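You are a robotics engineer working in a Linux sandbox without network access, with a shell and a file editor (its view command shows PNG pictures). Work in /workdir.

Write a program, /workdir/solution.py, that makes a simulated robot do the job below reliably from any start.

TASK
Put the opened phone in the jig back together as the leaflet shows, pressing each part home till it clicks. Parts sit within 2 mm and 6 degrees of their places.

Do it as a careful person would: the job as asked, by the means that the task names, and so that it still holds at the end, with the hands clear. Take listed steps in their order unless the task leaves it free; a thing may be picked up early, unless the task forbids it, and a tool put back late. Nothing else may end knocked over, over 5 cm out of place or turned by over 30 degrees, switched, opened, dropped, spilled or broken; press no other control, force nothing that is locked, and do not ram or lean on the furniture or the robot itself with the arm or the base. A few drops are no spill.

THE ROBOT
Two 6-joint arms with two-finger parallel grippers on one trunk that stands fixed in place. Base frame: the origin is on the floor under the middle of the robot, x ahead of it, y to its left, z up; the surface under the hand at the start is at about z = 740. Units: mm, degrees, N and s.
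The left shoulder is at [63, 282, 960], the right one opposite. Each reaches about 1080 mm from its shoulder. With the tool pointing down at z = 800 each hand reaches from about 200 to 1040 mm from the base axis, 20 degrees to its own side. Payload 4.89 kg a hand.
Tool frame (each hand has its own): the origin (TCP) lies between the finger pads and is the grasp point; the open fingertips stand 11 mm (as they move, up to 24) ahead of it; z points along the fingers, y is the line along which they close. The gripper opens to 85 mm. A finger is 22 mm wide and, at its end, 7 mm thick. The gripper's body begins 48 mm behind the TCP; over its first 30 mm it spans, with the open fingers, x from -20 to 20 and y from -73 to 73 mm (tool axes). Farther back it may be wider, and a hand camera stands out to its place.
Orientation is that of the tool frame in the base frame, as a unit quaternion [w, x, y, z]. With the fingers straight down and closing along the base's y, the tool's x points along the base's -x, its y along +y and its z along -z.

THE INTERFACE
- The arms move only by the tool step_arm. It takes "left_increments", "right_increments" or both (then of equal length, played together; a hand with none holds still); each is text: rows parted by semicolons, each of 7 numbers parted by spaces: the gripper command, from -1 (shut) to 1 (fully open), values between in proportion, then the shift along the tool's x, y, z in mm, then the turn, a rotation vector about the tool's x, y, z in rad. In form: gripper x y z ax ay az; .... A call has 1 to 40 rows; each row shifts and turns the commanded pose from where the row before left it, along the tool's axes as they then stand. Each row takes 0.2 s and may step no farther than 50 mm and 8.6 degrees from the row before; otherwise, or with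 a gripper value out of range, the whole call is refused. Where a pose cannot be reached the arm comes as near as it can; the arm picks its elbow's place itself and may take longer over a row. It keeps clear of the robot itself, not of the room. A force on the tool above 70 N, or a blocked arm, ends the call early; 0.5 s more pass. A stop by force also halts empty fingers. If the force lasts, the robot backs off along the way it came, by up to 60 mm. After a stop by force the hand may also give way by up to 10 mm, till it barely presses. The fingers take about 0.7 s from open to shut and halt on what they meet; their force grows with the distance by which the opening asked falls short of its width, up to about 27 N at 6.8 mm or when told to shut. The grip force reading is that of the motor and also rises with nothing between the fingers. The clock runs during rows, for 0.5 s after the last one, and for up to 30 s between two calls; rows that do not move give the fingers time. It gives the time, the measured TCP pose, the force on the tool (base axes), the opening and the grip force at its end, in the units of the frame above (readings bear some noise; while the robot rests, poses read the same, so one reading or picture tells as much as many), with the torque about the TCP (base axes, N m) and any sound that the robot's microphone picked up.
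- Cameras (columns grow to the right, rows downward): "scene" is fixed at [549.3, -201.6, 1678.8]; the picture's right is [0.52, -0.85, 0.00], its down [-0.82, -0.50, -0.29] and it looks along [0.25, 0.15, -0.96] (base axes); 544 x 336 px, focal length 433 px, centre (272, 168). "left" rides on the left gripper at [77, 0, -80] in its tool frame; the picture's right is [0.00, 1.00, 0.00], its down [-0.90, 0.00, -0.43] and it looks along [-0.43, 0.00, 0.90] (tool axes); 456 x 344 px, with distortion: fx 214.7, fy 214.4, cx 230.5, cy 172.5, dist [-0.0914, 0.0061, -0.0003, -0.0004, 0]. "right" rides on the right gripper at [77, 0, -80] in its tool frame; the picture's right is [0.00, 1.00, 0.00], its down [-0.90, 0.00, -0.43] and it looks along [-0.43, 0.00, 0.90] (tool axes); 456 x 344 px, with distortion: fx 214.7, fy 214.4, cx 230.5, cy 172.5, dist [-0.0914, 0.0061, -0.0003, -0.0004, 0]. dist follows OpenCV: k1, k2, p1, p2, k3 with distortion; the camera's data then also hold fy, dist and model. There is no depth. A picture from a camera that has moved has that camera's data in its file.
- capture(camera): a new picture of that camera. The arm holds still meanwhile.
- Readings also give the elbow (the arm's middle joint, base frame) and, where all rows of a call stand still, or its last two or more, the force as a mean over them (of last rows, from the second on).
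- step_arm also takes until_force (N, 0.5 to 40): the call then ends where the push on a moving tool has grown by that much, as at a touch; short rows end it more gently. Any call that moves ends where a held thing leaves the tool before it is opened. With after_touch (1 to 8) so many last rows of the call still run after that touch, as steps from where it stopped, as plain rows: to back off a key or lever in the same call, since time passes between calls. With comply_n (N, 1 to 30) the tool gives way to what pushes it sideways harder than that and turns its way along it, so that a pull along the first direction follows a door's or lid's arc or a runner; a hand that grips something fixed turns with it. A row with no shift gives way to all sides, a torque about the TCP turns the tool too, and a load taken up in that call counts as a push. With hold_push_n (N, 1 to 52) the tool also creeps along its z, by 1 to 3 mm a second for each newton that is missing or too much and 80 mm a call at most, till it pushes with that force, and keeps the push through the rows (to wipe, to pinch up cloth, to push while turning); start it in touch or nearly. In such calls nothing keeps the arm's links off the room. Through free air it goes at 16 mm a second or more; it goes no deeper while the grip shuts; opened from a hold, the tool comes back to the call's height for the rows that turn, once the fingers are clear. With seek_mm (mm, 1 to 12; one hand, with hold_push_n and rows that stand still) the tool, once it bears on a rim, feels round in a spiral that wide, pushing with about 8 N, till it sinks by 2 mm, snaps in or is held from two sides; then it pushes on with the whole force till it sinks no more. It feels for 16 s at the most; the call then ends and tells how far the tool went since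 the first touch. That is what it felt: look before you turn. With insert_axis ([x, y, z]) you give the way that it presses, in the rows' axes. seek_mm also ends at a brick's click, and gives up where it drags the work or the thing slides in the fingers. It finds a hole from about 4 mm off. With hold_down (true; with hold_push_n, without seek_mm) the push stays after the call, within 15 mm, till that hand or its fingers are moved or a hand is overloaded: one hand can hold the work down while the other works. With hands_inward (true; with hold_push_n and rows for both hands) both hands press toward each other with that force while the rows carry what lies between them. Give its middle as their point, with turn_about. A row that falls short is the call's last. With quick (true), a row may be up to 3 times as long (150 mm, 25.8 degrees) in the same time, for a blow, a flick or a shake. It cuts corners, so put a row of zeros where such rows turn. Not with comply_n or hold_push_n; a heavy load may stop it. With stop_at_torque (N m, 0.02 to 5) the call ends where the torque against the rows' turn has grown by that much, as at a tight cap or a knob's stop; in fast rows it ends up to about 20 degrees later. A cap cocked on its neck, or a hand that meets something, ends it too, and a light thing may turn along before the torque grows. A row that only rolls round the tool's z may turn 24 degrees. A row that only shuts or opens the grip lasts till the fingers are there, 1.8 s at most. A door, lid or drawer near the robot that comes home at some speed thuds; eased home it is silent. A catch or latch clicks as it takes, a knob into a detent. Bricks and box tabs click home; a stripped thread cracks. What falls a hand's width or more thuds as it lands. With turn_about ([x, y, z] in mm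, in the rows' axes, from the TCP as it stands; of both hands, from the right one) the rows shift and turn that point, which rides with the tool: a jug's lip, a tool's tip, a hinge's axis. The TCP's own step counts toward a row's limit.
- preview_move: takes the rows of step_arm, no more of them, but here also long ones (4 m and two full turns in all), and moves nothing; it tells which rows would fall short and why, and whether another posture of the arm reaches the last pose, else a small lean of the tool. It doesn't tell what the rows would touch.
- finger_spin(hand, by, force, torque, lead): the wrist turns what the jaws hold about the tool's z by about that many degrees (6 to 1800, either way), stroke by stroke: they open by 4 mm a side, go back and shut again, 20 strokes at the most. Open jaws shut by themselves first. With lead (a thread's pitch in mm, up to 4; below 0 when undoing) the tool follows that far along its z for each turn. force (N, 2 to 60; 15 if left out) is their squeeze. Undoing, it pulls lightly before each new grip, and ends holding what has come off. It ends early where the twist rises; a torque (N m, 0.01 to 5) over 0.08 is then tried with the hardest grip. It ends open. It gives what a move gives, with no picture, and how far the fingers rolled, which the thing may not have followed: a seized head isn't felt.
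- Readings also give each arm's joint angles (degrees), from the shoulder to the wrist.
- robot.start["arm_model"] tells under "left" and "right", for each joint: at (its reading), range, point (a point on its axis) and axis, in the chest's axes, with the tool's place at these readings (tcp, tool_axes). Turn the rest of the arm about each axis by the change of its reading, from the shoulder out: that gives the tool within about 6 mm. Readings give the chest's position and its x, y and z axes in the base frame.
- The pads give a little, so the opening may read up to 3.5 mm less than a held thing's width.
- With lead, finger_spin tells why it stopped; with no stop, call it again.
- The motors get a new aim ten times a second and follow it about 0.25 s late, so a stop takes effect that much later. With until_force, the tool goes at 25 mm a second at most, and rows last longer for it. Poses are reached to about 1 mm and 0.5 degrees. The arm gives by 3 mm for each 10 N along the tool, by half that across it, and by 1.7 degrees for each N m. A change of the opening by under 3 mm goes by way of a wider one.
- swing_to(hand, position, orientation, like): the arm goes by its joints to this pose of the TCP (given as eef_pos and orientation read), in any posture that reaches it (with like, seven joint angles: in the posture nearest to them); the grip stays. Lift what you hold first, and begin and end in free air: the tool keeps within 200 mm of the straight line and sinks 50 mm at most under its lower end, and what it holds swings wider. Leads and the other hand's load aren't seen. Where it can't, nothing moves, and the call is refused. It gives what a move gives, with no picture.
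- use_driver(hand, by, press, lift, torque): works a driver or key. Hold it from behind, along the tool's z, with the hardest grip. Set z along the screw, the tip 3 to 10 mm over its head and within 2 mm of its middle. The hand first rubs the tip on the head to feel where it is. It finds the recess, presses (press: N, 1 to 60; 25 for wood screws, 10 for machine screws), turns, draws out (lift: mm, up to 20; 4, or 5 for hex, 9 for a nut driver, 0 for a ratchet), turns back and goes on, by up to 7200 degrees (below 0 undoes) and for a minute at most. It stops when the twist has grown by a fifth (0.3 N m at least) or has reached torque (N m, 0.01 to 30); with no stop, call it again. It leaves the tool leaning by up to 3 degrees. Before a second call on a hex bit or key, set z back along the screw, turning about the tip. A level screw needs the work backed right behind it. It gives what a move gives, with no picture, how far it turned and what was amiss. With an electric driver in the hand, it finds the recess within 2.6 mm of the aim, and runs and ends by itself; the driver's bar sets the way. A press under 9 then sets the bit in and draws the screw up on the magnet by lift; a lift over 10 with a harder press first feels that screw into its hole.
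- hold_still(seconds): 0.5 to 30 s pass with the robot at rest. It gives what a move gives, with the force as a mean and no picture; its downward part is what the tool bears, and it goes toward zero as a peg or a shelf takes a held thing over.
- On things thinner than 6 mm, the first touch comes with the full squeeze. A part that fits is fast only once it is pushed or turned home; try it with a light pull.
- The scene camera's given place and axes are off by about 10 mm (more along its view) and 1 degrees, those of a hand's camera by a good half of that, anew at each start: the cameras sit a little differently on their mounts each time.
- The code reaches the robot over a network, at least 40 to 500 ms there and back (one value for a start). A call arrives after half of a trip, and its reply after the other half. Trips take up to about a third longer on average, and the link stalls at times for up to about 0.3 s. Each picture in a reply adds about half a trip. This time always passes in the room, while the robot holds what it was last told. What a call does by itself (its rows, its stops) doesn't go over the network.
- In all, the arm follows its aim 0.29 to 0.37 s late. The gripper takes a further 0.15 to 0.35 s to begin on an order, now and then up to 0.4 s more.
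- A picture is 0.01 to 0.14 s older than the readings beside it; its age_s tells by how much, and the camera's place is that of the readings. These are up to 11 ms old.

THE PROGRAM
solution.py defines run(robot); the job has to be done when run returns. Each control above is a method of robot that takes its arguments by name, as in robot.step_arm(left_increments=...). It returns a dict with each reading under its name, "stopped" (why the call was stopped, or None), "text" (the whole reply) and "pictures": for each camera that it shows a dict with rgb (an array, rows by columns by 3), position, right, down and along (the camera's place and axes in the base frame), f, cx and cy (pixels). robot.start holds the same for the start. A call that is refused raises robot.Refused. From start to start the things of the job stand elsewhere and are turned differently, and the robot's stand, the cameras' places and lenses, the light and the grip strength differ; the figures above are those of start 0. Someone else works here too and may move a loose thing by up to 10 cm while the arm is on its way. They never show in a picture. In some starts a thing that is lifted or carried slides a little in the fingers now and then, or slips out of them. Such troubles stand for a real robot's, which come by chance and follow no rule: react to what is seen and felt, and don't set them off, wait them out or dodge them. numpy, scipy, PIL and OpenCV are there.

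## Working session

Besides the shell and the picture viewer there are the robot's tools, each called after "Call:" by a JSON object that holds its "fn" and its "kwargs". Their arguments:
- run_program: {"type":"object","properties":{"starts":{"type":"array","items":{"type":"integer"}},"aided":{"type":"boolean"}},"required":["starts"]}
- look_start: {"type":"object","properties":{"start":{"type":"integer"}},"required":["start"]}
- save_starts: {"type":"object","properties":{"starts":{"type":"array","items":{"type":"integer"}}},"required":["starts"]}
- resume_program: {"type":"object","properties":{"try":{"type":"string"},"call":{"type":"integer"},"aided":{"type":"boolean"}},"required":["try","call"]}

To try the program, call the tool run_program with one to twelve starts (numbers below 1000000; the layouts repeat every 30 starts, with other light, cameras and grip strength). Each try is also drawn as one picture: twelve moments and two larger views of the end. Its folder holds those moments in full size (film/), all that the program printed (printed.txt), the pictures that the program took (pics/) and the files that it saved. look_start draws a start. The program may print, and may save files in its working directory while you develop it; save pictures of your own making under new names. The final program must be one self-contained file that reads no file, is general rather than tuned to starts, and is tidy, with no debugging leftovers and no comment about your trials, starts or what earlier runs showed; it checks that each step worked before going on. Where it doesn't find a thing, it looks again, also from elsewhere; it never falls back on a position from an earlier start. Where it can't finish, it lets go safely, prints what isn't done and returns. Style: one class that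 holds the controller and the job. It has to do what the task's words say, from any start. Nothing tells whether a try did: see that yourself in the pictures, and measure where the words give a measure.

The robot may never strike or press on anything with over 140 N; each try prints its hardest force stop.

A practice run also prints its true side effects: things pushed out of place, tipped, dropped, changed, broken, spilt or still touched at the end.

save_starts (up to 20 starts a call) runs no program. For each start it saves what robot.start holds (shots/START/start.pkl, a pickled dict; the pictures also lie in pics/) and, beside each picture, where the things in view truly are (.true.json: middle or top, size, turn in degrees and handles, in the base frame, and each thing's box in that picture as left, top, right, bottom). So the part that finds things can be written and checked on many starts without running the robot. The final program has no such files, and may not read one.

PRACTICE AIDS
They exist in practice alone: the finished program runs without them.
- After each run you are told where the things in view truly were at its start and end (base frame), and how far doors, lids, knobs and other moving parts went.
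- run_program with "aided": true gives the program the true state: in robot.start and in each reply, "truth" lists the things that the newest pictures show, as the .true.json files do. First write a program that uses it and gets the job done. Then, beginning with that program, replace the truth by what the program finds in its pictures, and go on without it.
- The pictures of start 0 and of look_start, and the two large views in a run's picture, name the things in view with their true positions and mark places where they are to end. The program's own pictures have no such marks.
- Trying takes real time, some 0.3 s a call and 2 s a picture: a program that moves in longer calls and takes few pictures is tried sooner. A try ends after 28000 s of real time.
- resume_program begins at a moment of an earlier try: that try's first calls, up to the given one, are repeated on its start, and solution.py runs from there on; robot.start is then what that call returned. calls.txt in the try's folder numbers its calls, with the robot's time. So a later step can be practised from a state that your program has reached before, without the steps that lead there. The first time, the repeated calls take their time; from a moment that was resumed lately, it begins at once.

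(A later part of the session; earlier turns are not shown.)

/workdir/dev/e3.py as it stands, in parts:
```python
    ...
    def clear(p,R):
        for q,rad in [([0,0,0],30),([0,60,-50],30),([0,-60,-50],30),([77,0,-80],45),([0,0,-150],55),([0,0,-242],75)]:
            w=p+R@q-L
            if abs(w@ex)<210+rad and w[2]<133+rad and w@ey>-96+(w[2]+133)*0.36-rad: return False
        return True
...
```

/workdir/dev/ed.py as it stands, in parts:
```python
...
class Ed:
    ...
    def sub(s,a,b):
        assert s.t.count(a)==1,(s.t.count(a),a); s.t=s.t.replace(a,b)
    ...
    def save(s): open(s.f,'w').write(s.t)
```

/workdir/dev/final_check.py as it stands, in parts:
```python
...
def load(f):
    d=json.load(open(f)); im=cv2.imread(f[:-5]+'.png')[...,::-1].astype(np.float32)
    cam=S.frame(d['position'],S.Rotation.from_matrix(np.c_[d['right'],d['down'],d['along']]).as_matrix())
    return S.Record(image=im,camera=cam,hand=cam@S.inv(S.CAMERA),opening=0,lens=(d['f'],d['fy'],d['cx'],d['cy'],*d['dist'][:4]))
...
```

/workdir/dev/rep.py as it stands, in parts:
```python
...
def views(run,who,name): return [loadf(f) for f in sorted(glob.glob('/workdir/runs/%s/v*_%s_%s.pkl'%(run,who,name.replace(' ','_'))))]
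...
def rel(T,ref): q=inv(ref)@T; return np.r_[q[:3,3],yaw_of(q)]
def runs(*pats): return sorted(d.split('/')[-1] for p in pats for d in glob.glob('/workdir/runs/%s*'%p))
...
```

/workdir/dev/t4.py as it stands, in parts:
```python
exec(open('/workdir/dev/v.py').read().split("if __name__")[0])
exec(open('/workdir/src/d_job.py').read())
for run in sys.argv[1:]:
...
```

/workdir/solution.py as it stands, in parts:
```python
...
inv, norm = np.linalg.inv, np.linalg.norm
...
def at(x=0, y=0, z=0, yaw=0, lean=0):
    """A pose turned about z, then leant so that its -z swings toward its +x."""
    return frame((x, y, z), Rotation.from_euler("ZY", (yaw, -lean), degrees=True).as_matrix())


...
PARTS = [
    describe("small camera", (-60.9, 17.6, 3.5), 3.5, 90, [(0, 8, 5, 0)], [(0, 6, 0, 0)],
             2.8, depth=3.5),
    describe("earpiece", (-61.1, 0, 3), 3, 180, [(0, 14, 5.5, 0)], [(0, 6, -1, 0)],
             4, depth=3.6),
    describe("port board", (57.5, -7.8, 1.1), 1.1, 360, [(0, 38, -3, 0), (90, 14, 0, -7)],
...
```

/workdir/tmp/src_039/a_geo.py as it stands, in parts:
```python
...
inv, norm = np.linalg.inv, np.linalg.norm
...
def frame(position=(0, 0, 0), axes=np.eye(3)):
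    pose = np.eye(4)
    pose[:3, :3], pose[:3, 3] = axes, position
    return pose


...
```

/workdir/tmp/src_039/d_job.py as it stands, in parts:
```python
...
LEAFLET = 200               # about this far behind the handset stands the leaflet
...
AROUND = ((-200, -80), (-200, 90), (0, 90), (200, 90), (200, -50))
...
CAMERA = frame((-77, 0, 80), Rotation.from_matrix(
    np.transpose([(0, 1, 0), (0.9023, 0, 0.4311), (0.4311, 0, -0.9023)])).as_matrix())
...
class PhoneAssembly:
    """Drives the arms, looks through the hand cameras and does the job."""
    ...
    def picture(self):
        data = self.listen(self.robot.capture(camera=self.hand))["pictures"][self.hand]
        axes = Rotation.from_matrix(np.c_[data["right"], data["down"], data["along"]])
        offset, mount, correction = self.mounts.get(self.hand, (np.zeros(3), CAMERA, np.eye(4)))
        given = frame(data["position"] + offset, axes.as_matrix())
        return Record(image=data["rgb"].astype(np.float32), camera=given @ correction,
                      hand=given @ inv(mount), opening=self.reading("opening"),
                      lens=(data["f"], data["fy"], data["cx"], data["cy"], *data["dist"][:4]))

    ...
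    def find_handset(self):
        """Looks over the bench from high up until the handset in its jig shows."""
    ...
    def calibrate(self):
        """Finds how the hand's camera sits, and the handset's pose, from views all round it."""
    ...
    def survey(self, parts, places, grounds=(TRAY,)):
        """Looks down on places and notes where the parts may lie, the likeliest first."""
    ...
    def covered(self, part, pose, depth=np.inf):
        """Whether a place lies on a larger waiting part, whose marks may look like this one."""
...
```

View /workdir/tmp/check_040_0.png

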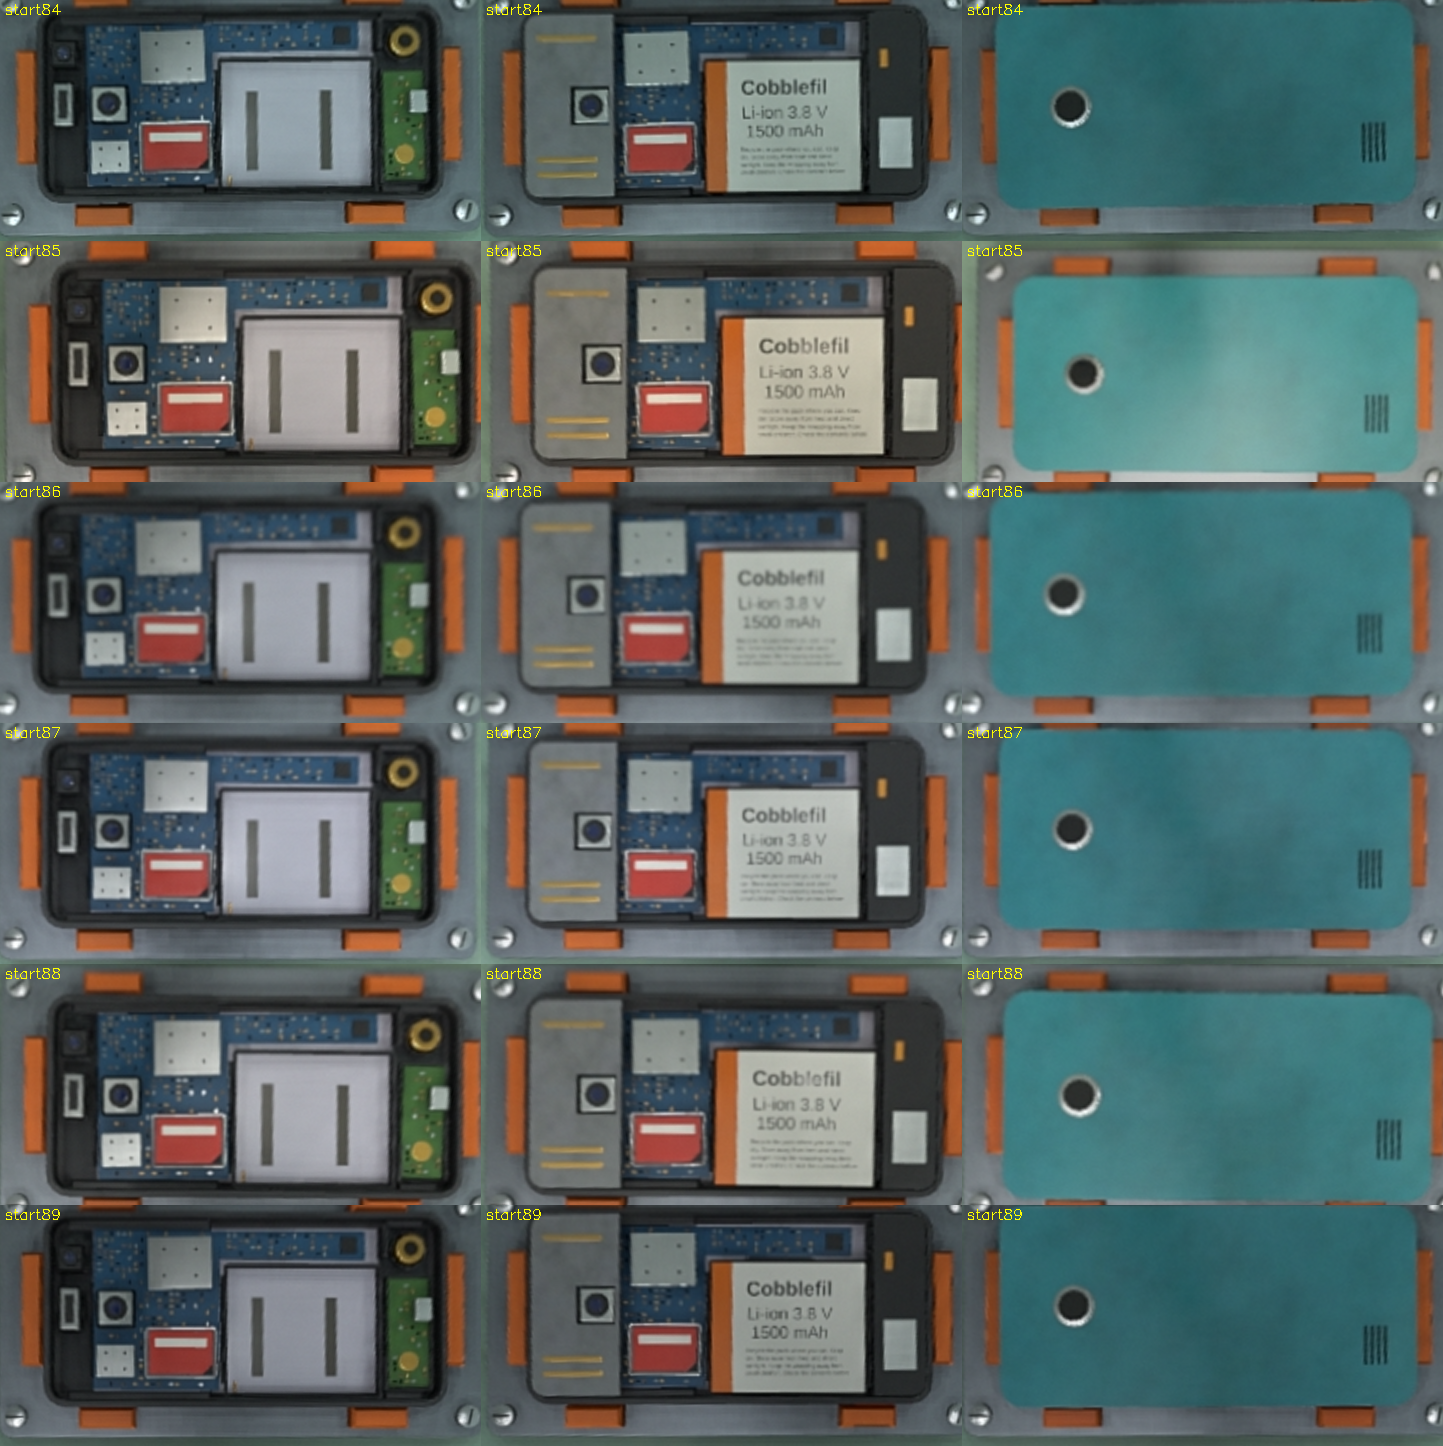

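View /workdir/tmp/check_040_1.png

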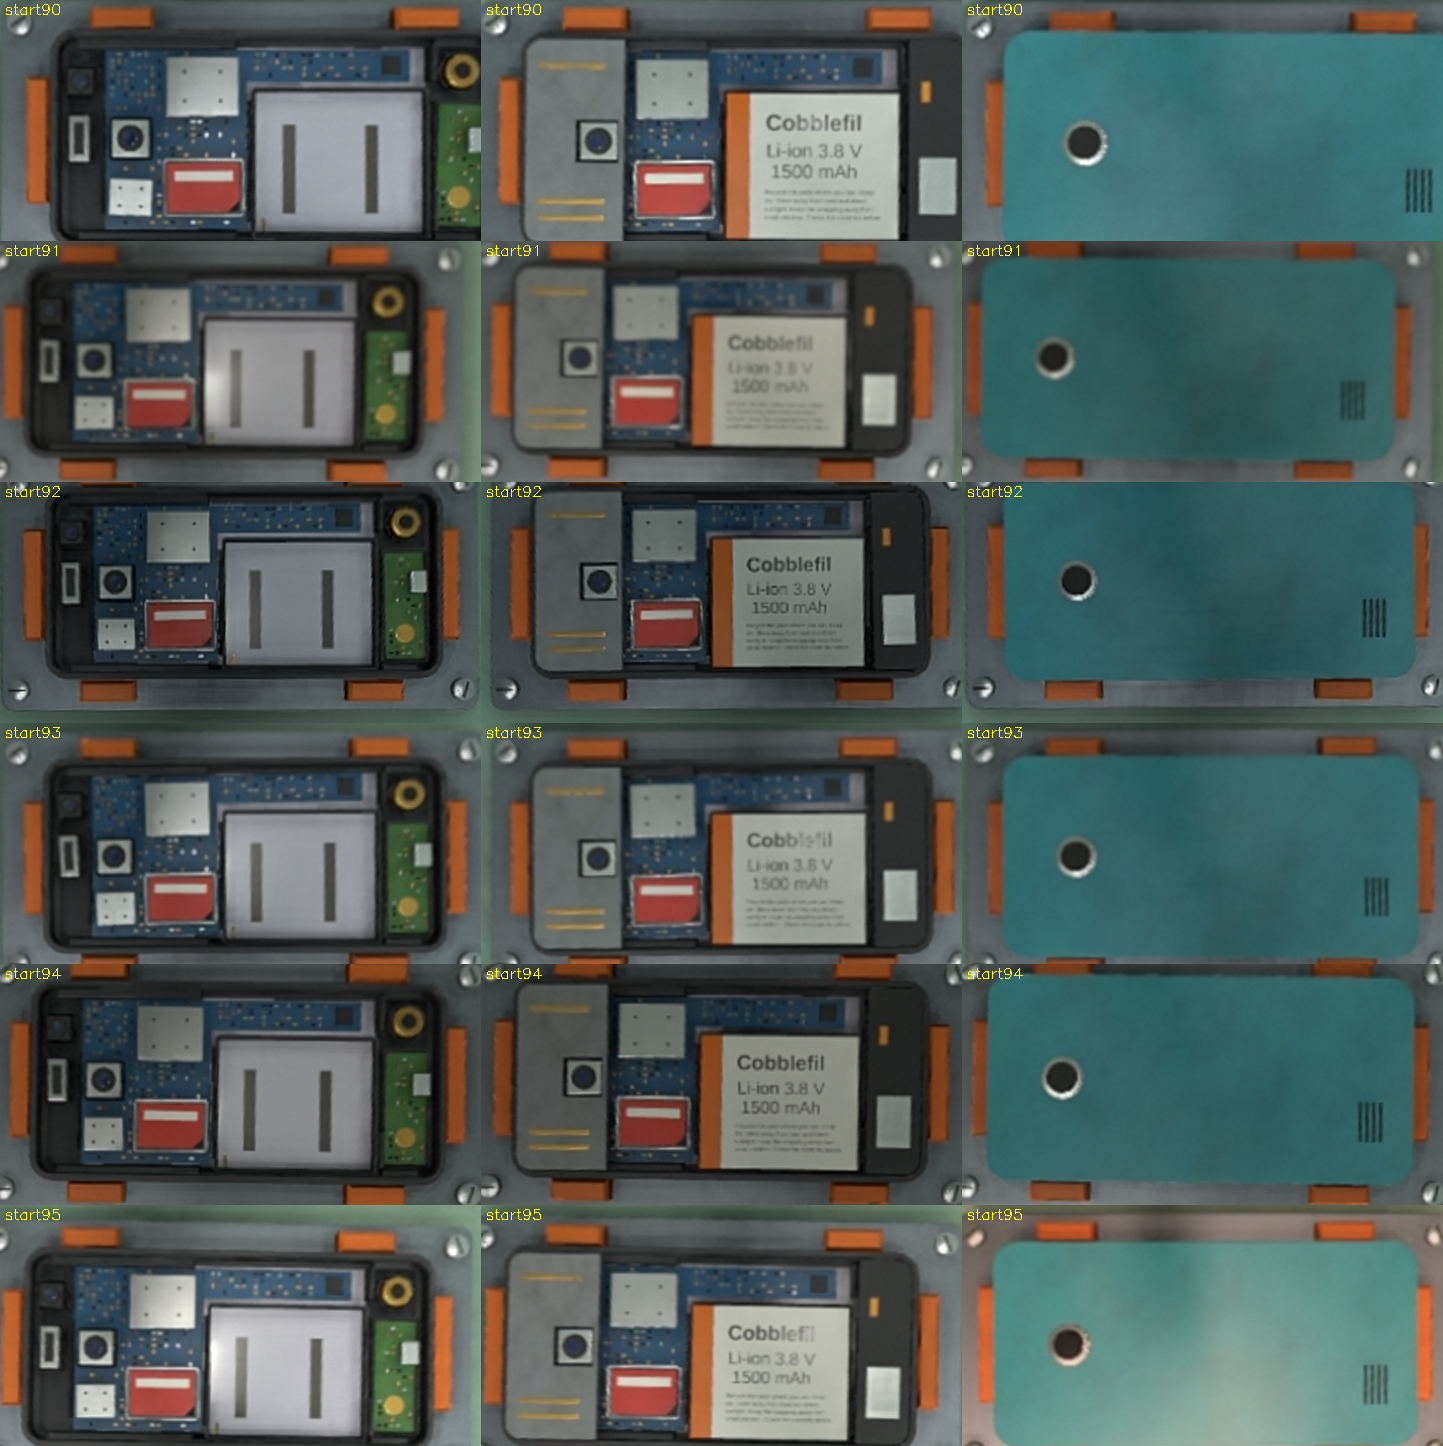

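```bash
cd /workdir && cat > dev/extra.py <<'EOF'
import sys,glob,json,os; sys.path.insert(0,'/workdir')
import numpy as np, cv2
import solution as S
# splits a clean run's pictures by part: each part begins with four high views, the first over the free bench
run=sys.argv[1]
for d in sorted(glob.glob(f'/workdir/runs/{run}_*'),key=lambda s:int(s.split('start')[1])):
    fs=sorted([f for f in glob.glob(d+'/pics/*.json') if 'scene' not in f and '/000_' not in f],key=lambda f:int(os.path.basename(f).split('_')[0]))
    js=[json.load(open(f)) for f in fs]
    pos=np.array([j['position'] for j in js])
    H=S.at(742.4,-49.8,752.6,-45)
    e=(S.at(*(H@S.at(*S.FREE))[:3,3],45)@S.at(lean=20)@S.at(z=215))[:3,3]
    k0=np.linalg.norm(pos-e,axis=1).argmin()
    idx=[i for i in range(len(fs)) if np.linalg.norm(pos[i]-pos[k0])<4]
    starts=[]
    for i in idx:
        if starts and i+3<len(fs) and np.linalg.norm(pos[i+3]-pos[starts[-1]+3])<5: continue
        starts.append(i)
    n=np.diff(starts+[len(fs)])
    odd={S.PARTS[k].name if k<13 else k:int(c) for k,c in enumerate(n) if c>8}
    print(os.path.basename(d),'parts',len(n),'pre',starts[0],odd,'left' if any('left' in os.path.basename(f) for f in fs) else '')
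    for k,c in enumerate(n):
        if c>8:
            sel=fs[starts[k]+3:starts[k]+c][:30]
            ims=[]
            for f in sel:
                im=cv2.resize(cv2.imread(f[:-5]+'.png')[:300],(304,200),interpolation=cv2.INTER_AREA)
                cv2.putText(im,os.path.basename(f)[:-5],(3,12),0,0.45,(0,255,255),1); ims.append(im)
            while len(ims)%5: ims.append(np.zeros_like(ims[0]))
            cv2.imwrite(f"/workdir/tmp/extra_{os.path.basename(d)}_{k}.png",np.vstack([np.hstack(ims[i:i+5]) for i in range(0,len(ims),5)]))
EOF
python3 dev/extra.py 040; ls tmp/extra_040*
```

```text
040_start84 parts 11 pre 14 {'main board': 16, 'camera cover': 16} 
040_start85 parts 12 pre 14 {'port board': 16, 'loudspeaker': 29, 'battery': 16} left
040_start86 parts 8 pre 14 {'earpiece': 24, 'coin motor': 16, 'large can': 24} 
040_start87 parts 8 pre 14 {'port board': 16, 'main board': 16, 'large camera': 32} 
040_start88 parts 13 pre 14 {} 
040_start89 parts 13 pre 14 {} 
040_start90 parts 11 pre 30 {} 
040_start91 parts 13 pre 14 {'large can': 12} 
040_start92 parts 10 pre 22 {'large camera': 16, 'sim card': 16} 
040_start93 parts 8 pre 14 {'earpiece': 24, 'main board': 28, 'small can': 16, 'large camera': 16} 
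040_start94 parts 10 pre 14 {'earpiece': 24, 'sim card': 16} 
040_start95 parts 12 pre 14 {'main board': 16, 'sim card': 12, 'battery': 16} left
tmp/extra_040_start84_4.png
tmp/extra_040_start84_9.png
tmp/extra_040_start85_10.png
tmp/extra_040_start85_11.png
tmp/extra_040_start85_2.png
tmp/extra_040_start86_1.png
tmp/extra_040_start86_3.png
tmp/extra_040_start86_6.png
tmp/extra_040_start87_2.png
tmp/extra_040_start87_4.png
tmp/extra_040_start87_7.png
tmp/extra_040_start91_6.png
tmp/extra_040_start92_7.png
tmp/extra_040_start92_8.png
tmp/extra_040_start93_1.png
tmp/extra_040_start93_4.png
tmp/extra_040_start93_5.png
tmp/extra_040_start93_7.png
tmp/extra_040_start94_1.png
tmp/extra_040_start94_8.png
tmp/extra_040_start95_11.png
tmp/extra_040_start95_4.png
tmp/extra_040_start95_8.png
```

```bash
cd /workdir && rm tmp/extra_040* && cat > dev/extra.py <<'EOF'
import sys,glob,json,os; sys.path.insert(0,'/workdir')
import numpy as np, cv2
import solution as S
run=sys.argv[1]
H=S.at(742.4,-49.8,752.6,-45)
for d in sorted(glob.glob(f'/workdir/runs/{run}_*'),key=lambda s:int(s.split('start')[1])):
    fs=sorted([f for f in glob.glob(d+'/pics/*.json') if 'scene' not in f and '/000_' not in f],key=lambda f:int(os.path.basename(f).split('_')[0]))
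    if len(fs)==118: print(os.path.basename(d),'nominal'); continue
    js=[json.load(open(f)) for f in fs]
    pos=np.array([j['position'] for j in js]); tilt=np.degrees(np.arccos([-j['along'][2] for j in js]))
    step=(H-H@S.at(*S.FREE))[:3,3]
    # a part begins where the two views over the free bench and the handset follow a close-up, and the view of the rest is a new one
    idx=[i for i in range(len(fs)-4) if np.linalg.norm(pos[i+1]-pos[i]-step)<9 and pos[i,2]>935]
    starts=[]
    for i in idx:
        if starts and (i-starts[-1]<7 or np.linalg.norm(pos[i+3]-pos[starts[-1]+3])<9): continue
        starts.append(i)
    n=np.diff(starts+[len(fs)])
    odd={S.PARTS[k].name if k<13 else k:int(c) for k,c in enumerate(n) if c!=8}
    print(os.path.basename(d),'parts',len(n),'pre',starts[0],odd,'left pics',sum('left' in os.path.basename(f) for f in fs))
    for k,c in enumerate(n):
        if c>8:
            sel=fs[starts[k]+3:starts[k]+c][:30]
            ims=[]
            for f in sel:
                im=cv2.resize(cv2.imread(f[:-5]+'.png')[:300],(304,200),interpolation=cv2.INTER_AREA)
                cv2.putText(im,os.path.basename(f)[:-5],(3,12),0,0.45,(0,255,255),1); ims.append(im)
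            while len(ims)%5: ims.append(np.zeros_like(ims[0]))
            cv2.imwrite(f"/workdir/tmp/extra_{os.path.basename(d)}_{k}.png",np.vstack([np.hstack(ims[i:i+5]) for i in range(0,len(ims),5)]))
EOF
python3 dev/extra.py 040; ls tmp/extra_040*
```

```text
040_start84 nominal
040_start85 parts 13 pre 14 {'battery': 29, 'back cover': 16} left pics 10
040_start86 nominal
040_start87 nominal
040_start88 nominal
040_start89 nominal
040_start90 nominal
040_start91 parts 13 pre 14 {'large can': 12} left pics 0
040_start92 nominal
040_start93 parts 12 pre 14 {'port board': 16, 'large can': 20} left pics 0
040_start94 nominal
040_start95 parts 13 pre 14 {'camera cover': 12, 'back cover': 16} left pics 10
tmp/extra_040_start85_11.png
tmp/extra_040_start85_12.png
tmp/extra_040_start91_6.png
tmp/extra_040_start93_2.png
tmp/extra_040_start93_6.png
tmp/extra_040_start95_12.png
tmp/extra_040_start95_9.png
```

View /workdir/tmp/extra_040_start85_11.png

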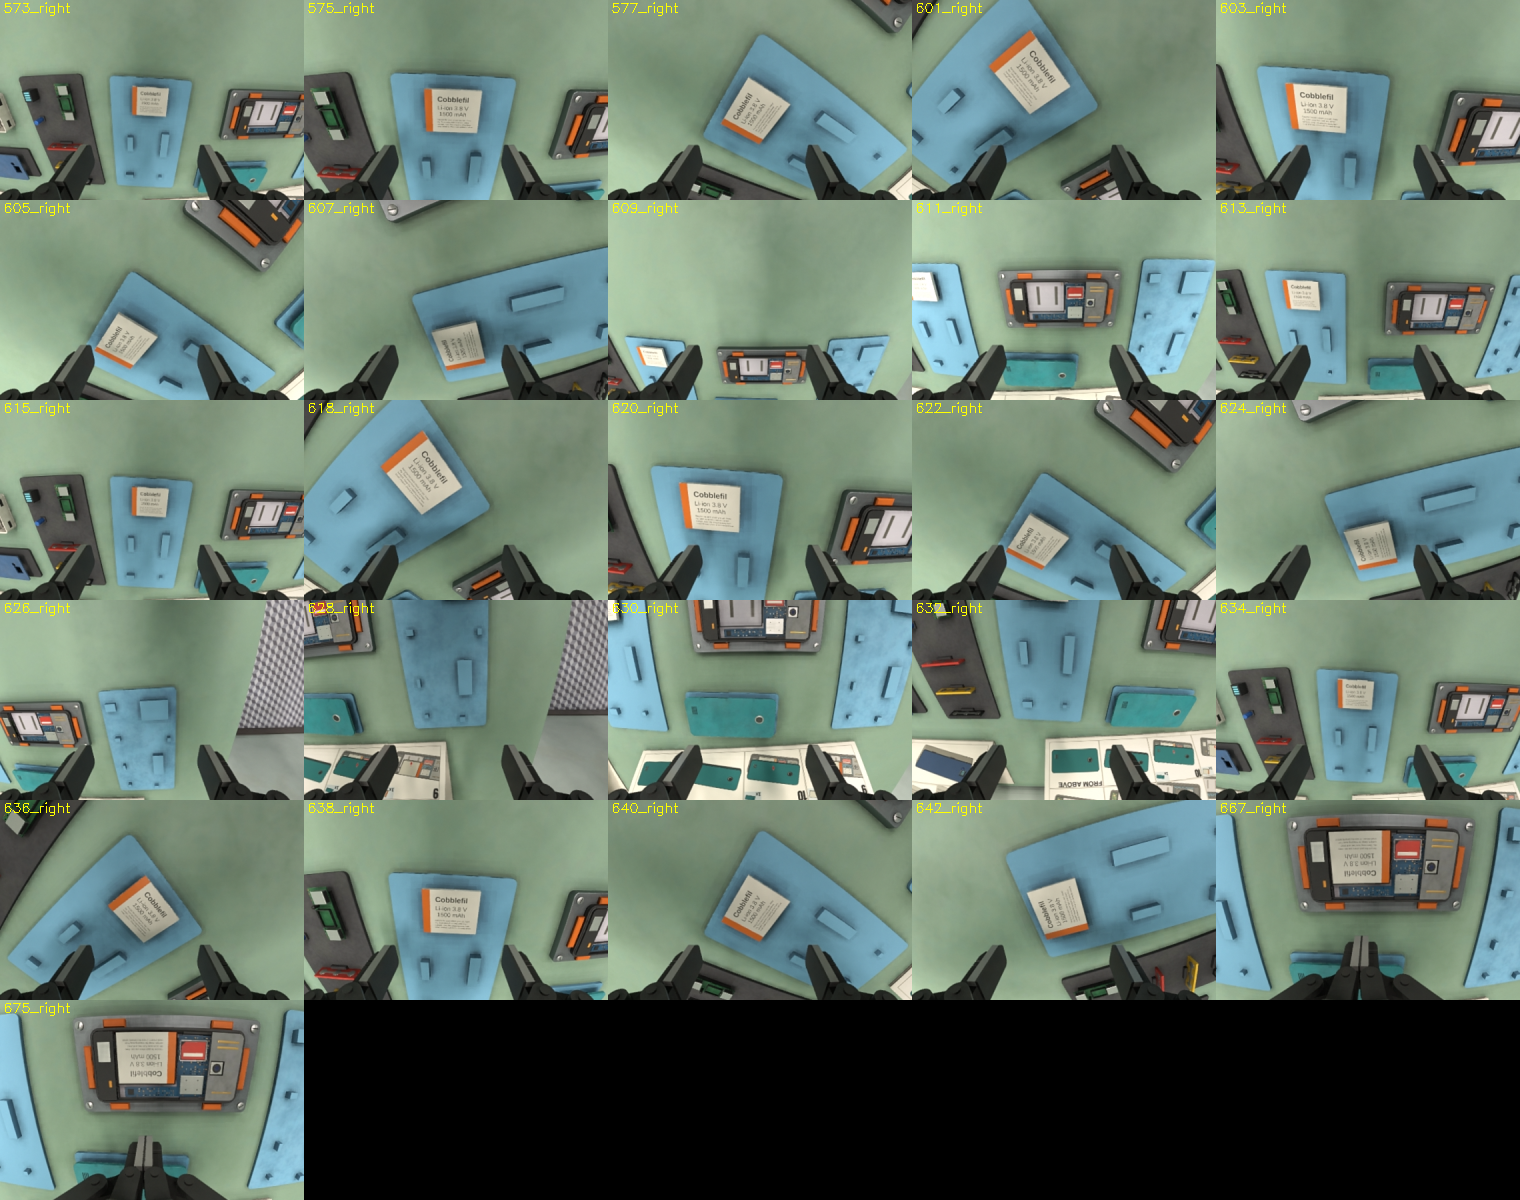

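View /workdir/tmp/extra_040_start93_6.png

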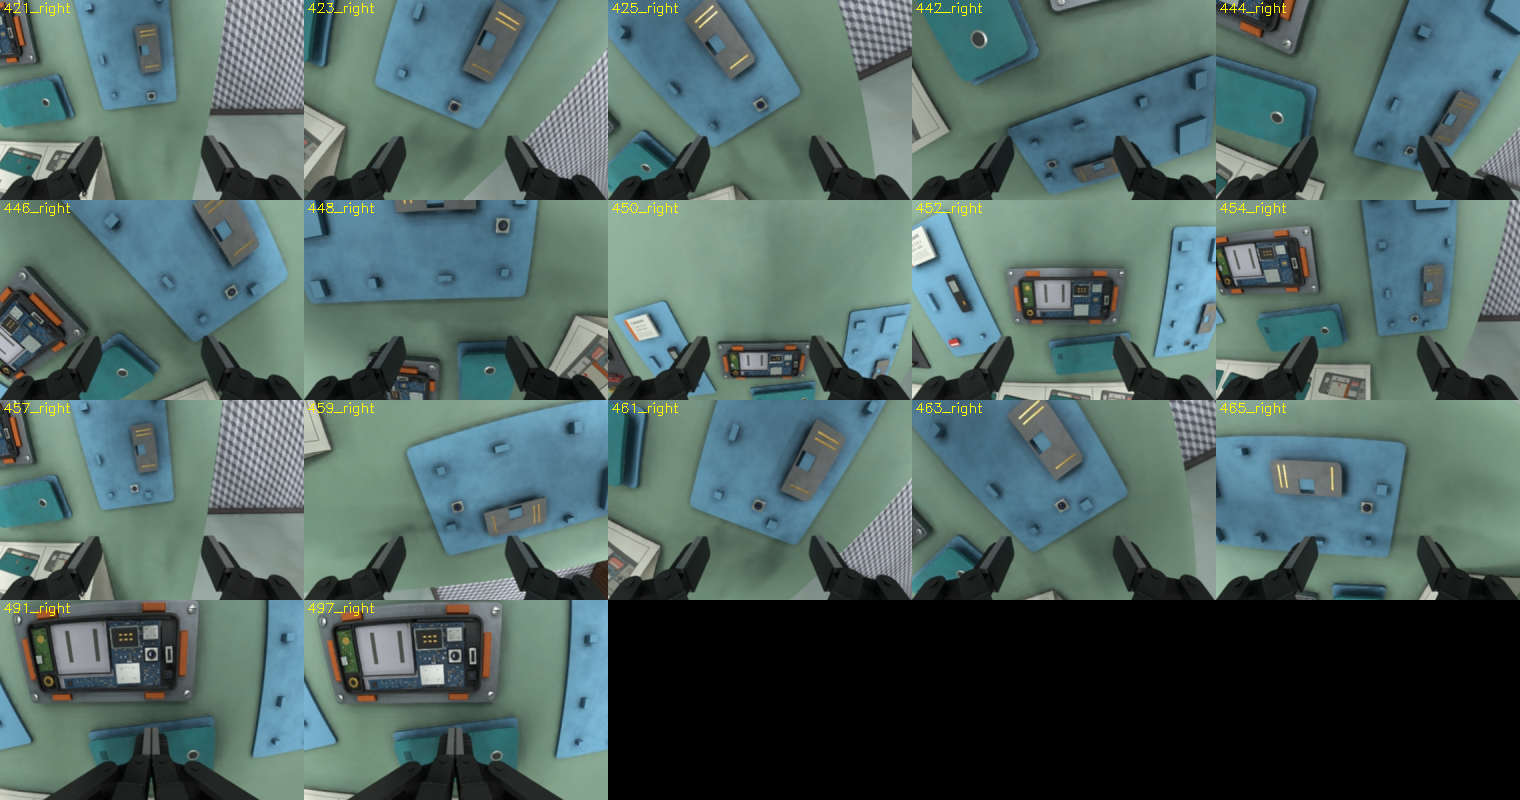

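```bash
cd /workdir && python3 -c "
import cv2,numpy as np
cv2.imwrite('tmp/x.png',np.vstack([cv2.imread('tmp/extra_040_start91_6.png'),cv2.imread('tmp/extra_040_start95_9.png')]))"
```

```text
(no output)
```

View /workdir/tmp/x.png

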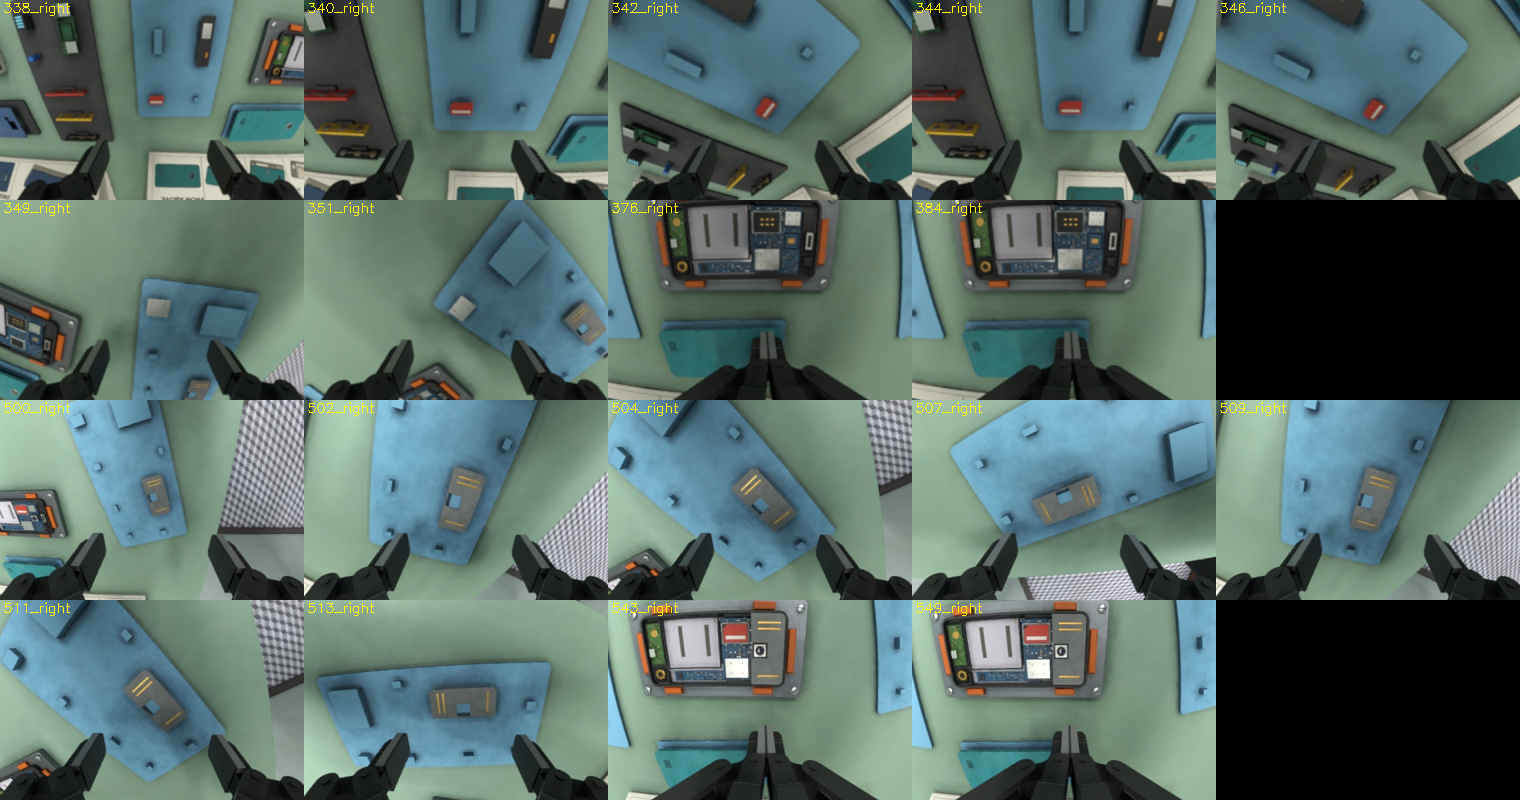

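```bash
cd /workdir && cat dev/hooks.py | head -120; cat dev/build.sh; cat dev/vl.py | head -50; cat dev/sum2.py | head -60
```

```text
import pickle
np.set_printoptions(suppress=True, precision=2, linewidth=200)
TRUE = {'port board':'green port board','main board':'blue main board','small can':'small shield can','large can':'large shield can','camera cover':'grey camera cover','loudspeaker':'black loudspeaker','battery':'orange-tipped battery','back cover':'teal back cover'}
class Logged(PhoneAssembly):
    count=0; truth={}; tag='start'; nsound=0
    def picture(self):
        robot=self.robot; outer=self
        class Spy:
            def capture(s,**k):
                r=robot.capture(**k); outer.truth={t['name']:t for t in r.get('truth',[])}; return r
        self.robot=Spy(); v=super().picture(); self.robot=robot
        import inspect as I
        who=[f.function for f in I.stack()[1:4] if f.function not in('look','note')][0]
        self.count+=1; name='v%03d_%s_%s'%(self.count,who,self.tag.replace(' ','_'))
        d=dict(vars(v)); d['image']=v.image.astype(np.uint8); d.update(truth=self.truth,handset=self.handset,held=self.held and vars(self.held),seated=dict(self.seated),arm=self.hand,time=self.reply['time_s'])
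        pickle.dump(d,open(name+'.pkl','wb')); return v
    def assemble(self,part):
        self.tag=part.name; print('==',part.name,'t',self.reply['time_s'],'v',self.count); return super().assemble(part)
    def send(self,*a,**k):
        r=super().send(*a,**k)
        if len(self.sounds)>self.nsound: print('   HEARD',self.sounds[self.nsound:],'t',self.reply['time_s']); self.nsound=len(self.sounds)
        if r and ('until_force' not in k or 'left the tool' in self.reply['stopped']): print('   STOPPED',self.reply['stopped'])
        return r
    def rel(self,T,ref): q=inv(ref)@T; return np.r_[q[:3,3],yaw_of(q)]
    def true(self,name,ref):
        t=self.truth.get(TRUE.get(name,name))
        if not t: return 'true -'
        return 'true %s tilt %s z %s'%(self.rel(at(*t['centre'],t['yaw']),ref)[[0,1,3]],t['tilt'],np.array(t['foot_top_z'])-753)
    def tips(self,name):
        P={p.name:p for p in PARTS}[name]; s=self.seat(P); T=self.pose()
        low=carry(T,[(x,0,-fingertip(self.reading('opening'))) for x in(-11,11)])[:,2].min()-self.handset[2,3]
        return '%s low %.1f op %.1f/%.1f'%(self.rel(T@self.held.pose,s) if self.held else self.rel(T,s)[:2],low,self.reading('opening'),self.reading('grasp_force'))
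    def note(self,what,*a):
        P={p.name:p for p in PARTS}
        if what=='calibrated': print(what,self.hand,a[0][:3],np.degrees(a[0][3:6]),'sd %.2f'%a[1],a[2],a[3],'handset',self.rel(self.handset,at(742.67,-49.71,753,-45)),'t',self.reply['time_s'])
        elif what=='measured': print('  measured m%.2f q%.2f'%a[1:3],'tilt %.0f g%d'%(np.degrees(np.arccos(min(1,a[3][2,2]))),a[5]),self.rel(a[3],self.handset),self.true(a[0],a[3]))
        elif what=='examined': print('  examined m%.2f L%.2f'%a[1:3],'tilt %.0f'%np.degrees(np.arccos(min(1,a[3][2,2]))),self.rel(a[3],self.handset),self.true(a[0],a[3]))
        elif what=='changed': print('  changed %.2f'%a[1],self.rel(a[2],self.handset)[:3])
        elif what in('stirring','stirred','turned'): print('  '+what,a[0],self.rel(self.pose(),self.handset),'f',self.reading('ft_force'),self.reading('joint angles') if what=='turned' else '')
        elif what=='inspected': print('  inspected m%.2f q%.2f'%a[1:3],self.rel(a[3],self.seat(P[a[0]]))[[0,1,3]],self.true(a[0],self.seat(P[a[0]])))
        elif what=='gripped':
            self.picture(); w=a[1]; print('  gripped',w.hand,w.width,'yaw %.0f lean %.0f'%(yaw_of(self.pose()),np.degrees(np.arccos(w.grip[2,2]))),a[2][:3],'op',self.reading('opening'),self.reading('grasp_force'),self.true(a[0],self.pose()@self.held.pose))
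        elif what=='over':
            self.picture(); print('  over',self.tips(a[0]),self.true(a[0],self.pose()@self.held.pose))
        elif what in('touched','releasing','released','pressed','squared','sliding','slid'): print('  '+what,self.tips(a[0]),'f',self.reading('ft_force'))
        elif what in('lost','missed'):
            print('  '+what.upper()+' at',self.rel(self.pose(),self.handset),self.reading('opening'),self.reading('grasp_force')); self.picture(); print('     ',self.true(a[0],self.handset))
        else: print('  '+what,*a)
    def survey(self,parts,places,*a):
        super().survey(parts,places,*a)
        if parts: print('  survey',len(parts),len(places),'t',self.reply['time_s'])
def guarded(f):
    def run(robot):
        import traceback,sys
        try: f(robot)
        except Exception: traceback.print_exc(file=sys.stdout)
        print(' '*3000+'end')
    return run
run=guarded(lambda robot:Logged(robot).run())
cat /workdir/src/[a-d]_*.py "$@" > /workdir/solution.py
"""best logged view of a lost part:  vl.py run:part ..."""
exec(open('/workdir/dev/rep.py').read())
ims=[]
for a in sys.argv[2:]:
    run,name=a.split(':'); fs=files(run,name)
    fs=fs[[i for i,f in enumerate(fs) if '_assemble_' in f][0]:]; vs=[loadf(f) for f in fs]
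    best=None
    for v in vs:
        T=truepose(v,name)
        if T is None or not in_sight(v,T[:3,3],6): continue
        d=norm(v.camera[:3,3]-T[:3,3])**2/(v.camera[2,3]-T[2,3])
        if best is None or d<best[0]: best=d,v,T
    if best is None: print(a,'none'); continue
    d,v,T=best; h=int(max(22,1.5*P[name].radius*215/d)); u,w=project(v,T[:3,3])
    im=cv2.resize(cv2.getRectSubPix(v.image,(2*h,2*h),(round(u)+.5,round(w)+.5)),(300,300),interpolation=cv2.INTER_CUBIC)[...,::-1]
    im=np.ascontiguousarray((255*(np.clip(im,0,255)/255.)**0.85).astype(np.uint8)); cv2.putText(im,'%s %s t%d d%d'%(run[9:],name,tr(v,name)['tilt'],d),(2,12),0,0.45,(0,255,255),1); ims.append(im)
cols=int(sys.argv[1])
while len(ims)%cols: ims.append(ims[0]*0)
cv2.imwrite('/workdir/tmp/a.png',np.vstack([np.hstack(ims[i:i+cols]) for i in range(0,len(ims),cols)]))
"""one line per part: the sequence of true poses"""
import sys,re,glob
D={}
for d in sorted(sum((glob.glob('/workdir/runs/%s*'%a) for a in sys.argv[1].split(',')),[])):
    txt='\n'.join(l.rstrip() for l in open(d+'/printed.txt') if l.strip()); blocks=re.split(r'\n(?===)',txt)
    if 'Traceback' in txt: print(d,txt[txt.index('Traceback'):][-700:])
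    for b in blocks[1:]:
        ls=b.split('\n'); name=ls[0][3:].split(' t ')[0]; o=[]
        for l in ls[1:]:
            l=l.strip(); w=l.split()[0]; N=[[float(x) for x in g.split()] for g in re.findall(r'\[([-\d\. e+]*)\]',l)]; t=re.findall(r'tilt (\d+)',l)
            if w=='INJECT': o.append('inj(%.1f,%.1f,%.0f)'%(N[0][0],N[0][1],N[0][3]))
            elif w=='inspected':
                y=(N[1][2]+45)%90-45 if len(N)>1 else 0
                o.append('[%.1f,%.1f,%s%s]'%(N[0][0],N[0][1],'%.0f/%.0f'%(N[0][2],y) if name!='coin motor' else '',' t'+t[-1] if t and int(t[-1])>2 else ''))
            elif w=='HEARD': o.append(l[7:l.index(']')].replace("'",''))
            elif w=='slid': o.append('S')
            elif w=='squared': o.append('Q')
            elif w=='pressed': o.append('P')
            elif w=='touched': o.append('T')
            elif w=='measured': o.append('m')
            elif w=='gripped': o.append('G%s'%(re.search(r'lean (\d+)',l)[1] if 'lean 0' not in l else ''))
            elif w=='over': o.append('t'+t[-1] if t and int(t[-1])>4 else '')
            elif w in('LOST','STOPPED','blocked','GAVE','Not','survey','DROP','turned'): o.append(w if w!='DROP' else l)
            elif w=='done' and 'False' in l: o.append('OFF')
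        D.setdefault(name,[]).append('  %-4s'%d.split('start')[-1]+' '.join(x for x in o if x))
for k,v in D.items():
    if len(sys.argv)<3 or k in sys.argv[2:]: print(k); print('\n'.join(v))
```

```bash
cd /workdir && cat dev/rep.py; nproc; cat > dev/t30.py <<'EOF'
"""replays the first pictures of clean runs: survey margins, and the measure scores"""
import sys,glob,json,os,pickle
exec(''.join(open(f).read() for f in sorted(glob.glob('/workdir/src/[a-d]_*.py'))))
cv2.setNumThreads(1)
np.set_printoptions(suppress=True,precision=2,linewidth=200)
_match=match; HITS={}
def match(view,drawing,*a,**k):
    r=_match(view,drawing,*a,**k)
    for p in PARTS:
        if p.drawing is drawing: HITS.setdefault(p.name,[]).extend(r)
    return r
class R:
    def __init__(s,d):
        s.fs=sorted([f for f in glob.glob(d+'/pics/*right.json') if '/000_' not in f],key=lambda f:int(os.path.basename(f).split('_')[0])); s.i=0
        s.start={'right_opening':85,'chest position':[0,0,960]}
    def capture(s,camera):
        f=s.fs[s.i]; s.i+=1; j=json.load(open(f)); j['rgb']=cv2.imread(f[:-5]+'.png')[...,::-1]; s.last=j
        return {'text':'','pictures':{'right':j}}
class A(PhoneAssembly):
    def look(s,*a,**k): return s.picture()
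    def pose(s):
        d=s.robot.last; return frame(d['position'],Rotation.from_matrix(np.c_[d['right'],d['down'],d['along']]).as_matrix())@inv(CAMERA)
def one(d):
    a=A(R(d)); a.find_handset(); a.calibrate(); HITS.clear(); a.survey(PARTS,AROUND)
    pickle.dump((a.handset,a.mounts,dict(HITS)),open('/workdir/tmp/sv_'+os.path.basename(d)+'.pkl','wb'))
    return d
if __name__=='__main__':
    from multiprocessing import Pool
    ds=sorted(sum((glob.glob(f'/workdir/runs/{r}_*') for r in sys.argv[1:]),[]))
    with Pool(2) as p:
        for d in p.imap(one,ds): print(os.path.basename(d),end=' ',flush=True)
EOF
time OMP_NUM_THREADS=1 timeout 570 python3 dev/t30.py 040
```

```text
"""offline replay helpers"""
import sys,glob,pickle,re
exec(''.join(open(f).read() for f in sorted(glob.glob('/workdir/src/[a-d]_*.py'))))
np.set_printoptions(suppress=True,precision=2,linewidth=190)
TRUE = {'port board':'green port board','main board':'blue main board','small can':'small shield can','large can':'large shield can','camera cover':'grey camera cover','loudspeaker':'black loudspeaker','battery':'orange-tipped battery','back cover':'teal back cover'}
P={p.name:p for p in PARTS}
def loadf(f):
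    v=Record(**pickle.load(open(f,'rb'))); v.image=v.image.astype(np.float32); v.file=f; return v
def load(run,n): return loadf(glob.glob('/workdir/runs/%s/v%03d_*.pkl'%(run,n))[0])
def views(run,who,name): return [loadf(f) for f in sorted(glob.glob('/workdir/runs/%s/v*_%s_%s.pkl'%(run,who,name.replace(' ','_'))))]
def tr(v,name): return v.truth.get(TRUE.get(name,name))
def truepose(v,name,z=None):
    t=tr(v,name); return t and at(t['centre'][0],t['centre'][1],t['foot_top_z'][1] if z is None else z,t['yaw'])
def rel(T,ref): q=inv(ref)@T; return np.r_[q[:3,3],yaw_of(q)]
def runs(*pats): return sorted(d.split('/')[-1] for p in pats for d in glob.glob('/workdir/runs/%s*'%p))
def patchshare(vs,part,ground,pose):
    E=edges_of(part.drawing,ground); T=[trace(v,E,pose,0.8) for v in vs]; out=[]
    for k in np.unique(E.patch):
        m=E.patch==k; out.append('%d:%.0f/%.0f'%(k,sum((t.weight*(t.found&(abs(t.offset)<.45)))[m].sum() for t in T),sum((t.weight*t.usable)[m].sum() for t in T)))
    return ' '.join(out)
def overlay(v,part,ground,pose,half=60,sc=5,gain=1):
    E=edges_of(part.drawing,ground); t=trace(v,E,pose,1.3)
    u,w=np.round(project(v,pose[:3,3])); im=cv2.getRectSubPix(v.image,(2*half,2*half),(u+.5,w+.5))
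    im=np.ascontiguousarray(np.clip(gain*cv2.resize(im,None,fx=sc,fy=sc,interpolation=cv2.INTER_CUBIC),0,255)[...,::-1].astype(np.uint8))
    px=(project(v,carry(pose,E.points+(t.offset*t.found)[:,None]*E.normals))-(u-half+1,w-half+1)+.5)*sc
    for p,f,us,o in zip(px,t.found,t.usable,t.offset):
        if us: cv2.circle(im,tuple(map(int,p)),1,(0,255,0) if f and abs(o)<.45 else (0,255,255) if f else (0,0,255),-1)
    return im
def files(run,name): return sorted(glob.glob('/workdir/runs/%s/v*_%s.pkl'%(run,name.replace(' ','_'))),key=lambda f:int(f.split('/')[-1][1:].split('_')[0]))
2multiprocessing.pool.RemoteTraceback: 
"""
Traceback (most recent call last):
  File "/workdir/dev/t30.py", line 24, in one
    a=A(R(d)); a.find_handset(); a.calibrate(); HITS.clear(); a.survey(PARTS,AROUND)
                                                              ~~~~~~~~^^^^^^^^^^^^^^
  File "<string>", line 741, in survey
  File "/workdir/dev/t30.py", line 20, in look
    def look(s,*a,**k): return s.picture()
                               ~~~~~~~~~^^
  File "<string>", line 657, in picture
  File "<string>", line 24, in frame
ValueError: could not broadcast input array from shape (6,) into shape (3,)
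"""

The above exception was the direct cause of the following exception:

Traceback (most recent call last):
  File "/workdir/dev/t30.py", line 31, in <module>
    for d in p.imap(one,ds): print(os.path.basename(d),end=' ',flush=True)
             ~~~~~~^^^^^^^^
ValueError: could not broadcast input array from shape (6,) into shape (3,)

real	0m4.773s
user	0m8.775s
sys	0m0.156s
```

```bash
cd /workdir && python3 - <<'EOF'
import sys; sys.path.insert(0,'dev')
from ed import Ed
e=Ed('src/d_job.py')
e.sub('''frame(data["position"] + offset, axes.as_matrix())''','''at(*offset) @ frame(data["position"], axes.as_matrix())''')
e.save()
EOF
time OMP_NUM_THREADS=1 timeout 570 python3 dev/t30.py 040
cat > dev/t31.py <<'EOF'
"""survey hits from logged runs"""
exec(open('/workdir/dev/rep.py').read())
import os
cv2.setNumThreads(1)
_match=match; HITS={}
def match(view,drawing,*a,**k):
    r=_match(view,drawing,*a,**k)
    for p in PARTS:
        if p.drawing is drawing: HITS.setdefault(p.name,[]).extend(r)
    return r
def one(run):
    vs=views(run,'survey','start')
    if len(vs)!=5: return run+' skip'
    a=PhoneAssembly(Record(start={})); a.handset=vs[0].handset; it=iter(vs); a.look=lambda *x,**k: next(it); HITS.clear(); a.survey(PARTS,AROUND)
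    pickle.dump((a.handset,None,dict(HITS)),open('/workdir/tmp/sv_'+run+'.pkl','wb')); return run
if __name__=='__main__':
    from multiprocessing import Pool
    with Pool(2) as p:
        for d in p.imap(one,runs(*sys.argv[1:])): print(d,end=' ',flush=True)
EOF
time OMP_NUM_THREADS=1 timeout 400 python3 dev/t31.py 034 036 038
```

```text
040_start84 040_start85 040_start86 040_start87 040_start88 040_start89 040_start90 040_start91 040_start92 040_start93 040_start94 040_start95 034_start40 034_start41 034_start42 034_start43 034_start44 034_start45 034_start46 034_start47 034_start48 034_start49 036_start47 036_start49 036_start50 036_start51 036_start52 036_start53 036_start54 036_start55 036_start56 036_start57 036_start58 036_start59 038_start60 038_start61 038_start62 038_start63 038_start64 038_start65 038_start66 038_start67 038_start68 038_start69 038_start70 038_start71 
real	1m32.688s
user	2m54.596s
sys	0m6.876s

real	2m54.077s
user	5m3.053s
sys	0m38.807s
```

```bash
cd /workdir && cat > dev/t32.py <<'EOF'
exec(open('/workdir/dev/rep.py').read())
M={}
for f in sorted(glob.glob('/workdir/tmp/sv_*.pkl')):
    H,_,hits=pickle.load(open(f,'rb'))
    a=PhoneAssembly(Record(start={})); a.handset=H
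    for part in sorted(PARTS,key=lambda p:-p.radius):
        r=sorted([(s-0.2*a.covered(part,p),s,p) for s,p in hits[part.name] if (inv(H)@p)[1,3]<LEAFLET],key=lambda h:-h[0]); keep=[]
        for h in r:
            if all(norm((h[2]-o[2])[:2,3])>8 for o in keep): keep.append(h)
        a.sightings[part.name]=[k[2] for k in keep]
        def who(p):
            c=[(s,n) for n in hits if n!=part.name for s,q in hits[n] if norm((q-p)[:2,3])<6]
            return '%s %.2f'%max(c)[::-1] if c else '-'
        M.setdefault(part.name,[]).append((keep[0][0]-keep[1][0],f[16:-4],'%.2f'%keep[0][1],who(keep[0][2]),'%.2f'%keep[1][1],who(keep[1][2]),rel(keep[1][2],H)[:2].round()))
for n,v in M.items():
    v.sort(key=lambda x:x[0]); print(n,'median margin %.2f'%np.median([x[0] for x in v]),'min top',min(x[2] for x in v))
    for x in v[:3]:
        if x[0]<0.1: print('    %.2f'%x[0],*x[1:])
EOF
python3 dev/t32.py
```

```text
back cover median margin 0.17 min top 0.38
    0.07 034_start41 0.42 - 0.34 - [-54. 104.]
    0.09 034_start45 0.41 - 0.32 - [50. 98.]
    0.09 038_start71 0.43 - 0.33 - [-53. 105.]
main board median margin 0.27 min top 0.33
    0.06 034_start41 0.33 - 0.27 - [59. -4.]
    0.07 038_start71 0.35 - 0.27 - [58. -5.]
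camera cover median margin 0.29 min top 0.55
battery median margin 0.38 min top 0.68
loudspeaker median margin 0.36 min top 0.75
port board median margin 0.28 min top 0.70
large can median margin 0.06 min top 0.50
    0.00 038_start63 0.50 - 0.50 sim card 0.82 [211.  86.]
    0.00 034_start44 0.52 - 0.52 sim card 0.82 [229.  67.]
    0.01 034_start41 0.52 - 0.51 sim card 0.77 [259.  66.]
sim card median margin 0.37 min top 0.74
small can median margin 0.08 min top 0.48
    0.03 034_start41 0.50 - 0.48 sim card 0.38 [74. 12.]
    0.03 040_start95 0.51 - 0.47 sim card 0.39 [50. 39.]
    0.05 034_start49 0.54 - 0.49 earpiece 0.37 [51. 38.]
large camera median margin 0.21 min top 0.57
earpiece median margin 0.18 min top 0.56
small camera median margin 0.19 min top 0.64
coin motor median margin 0.39 min top 0.65
```

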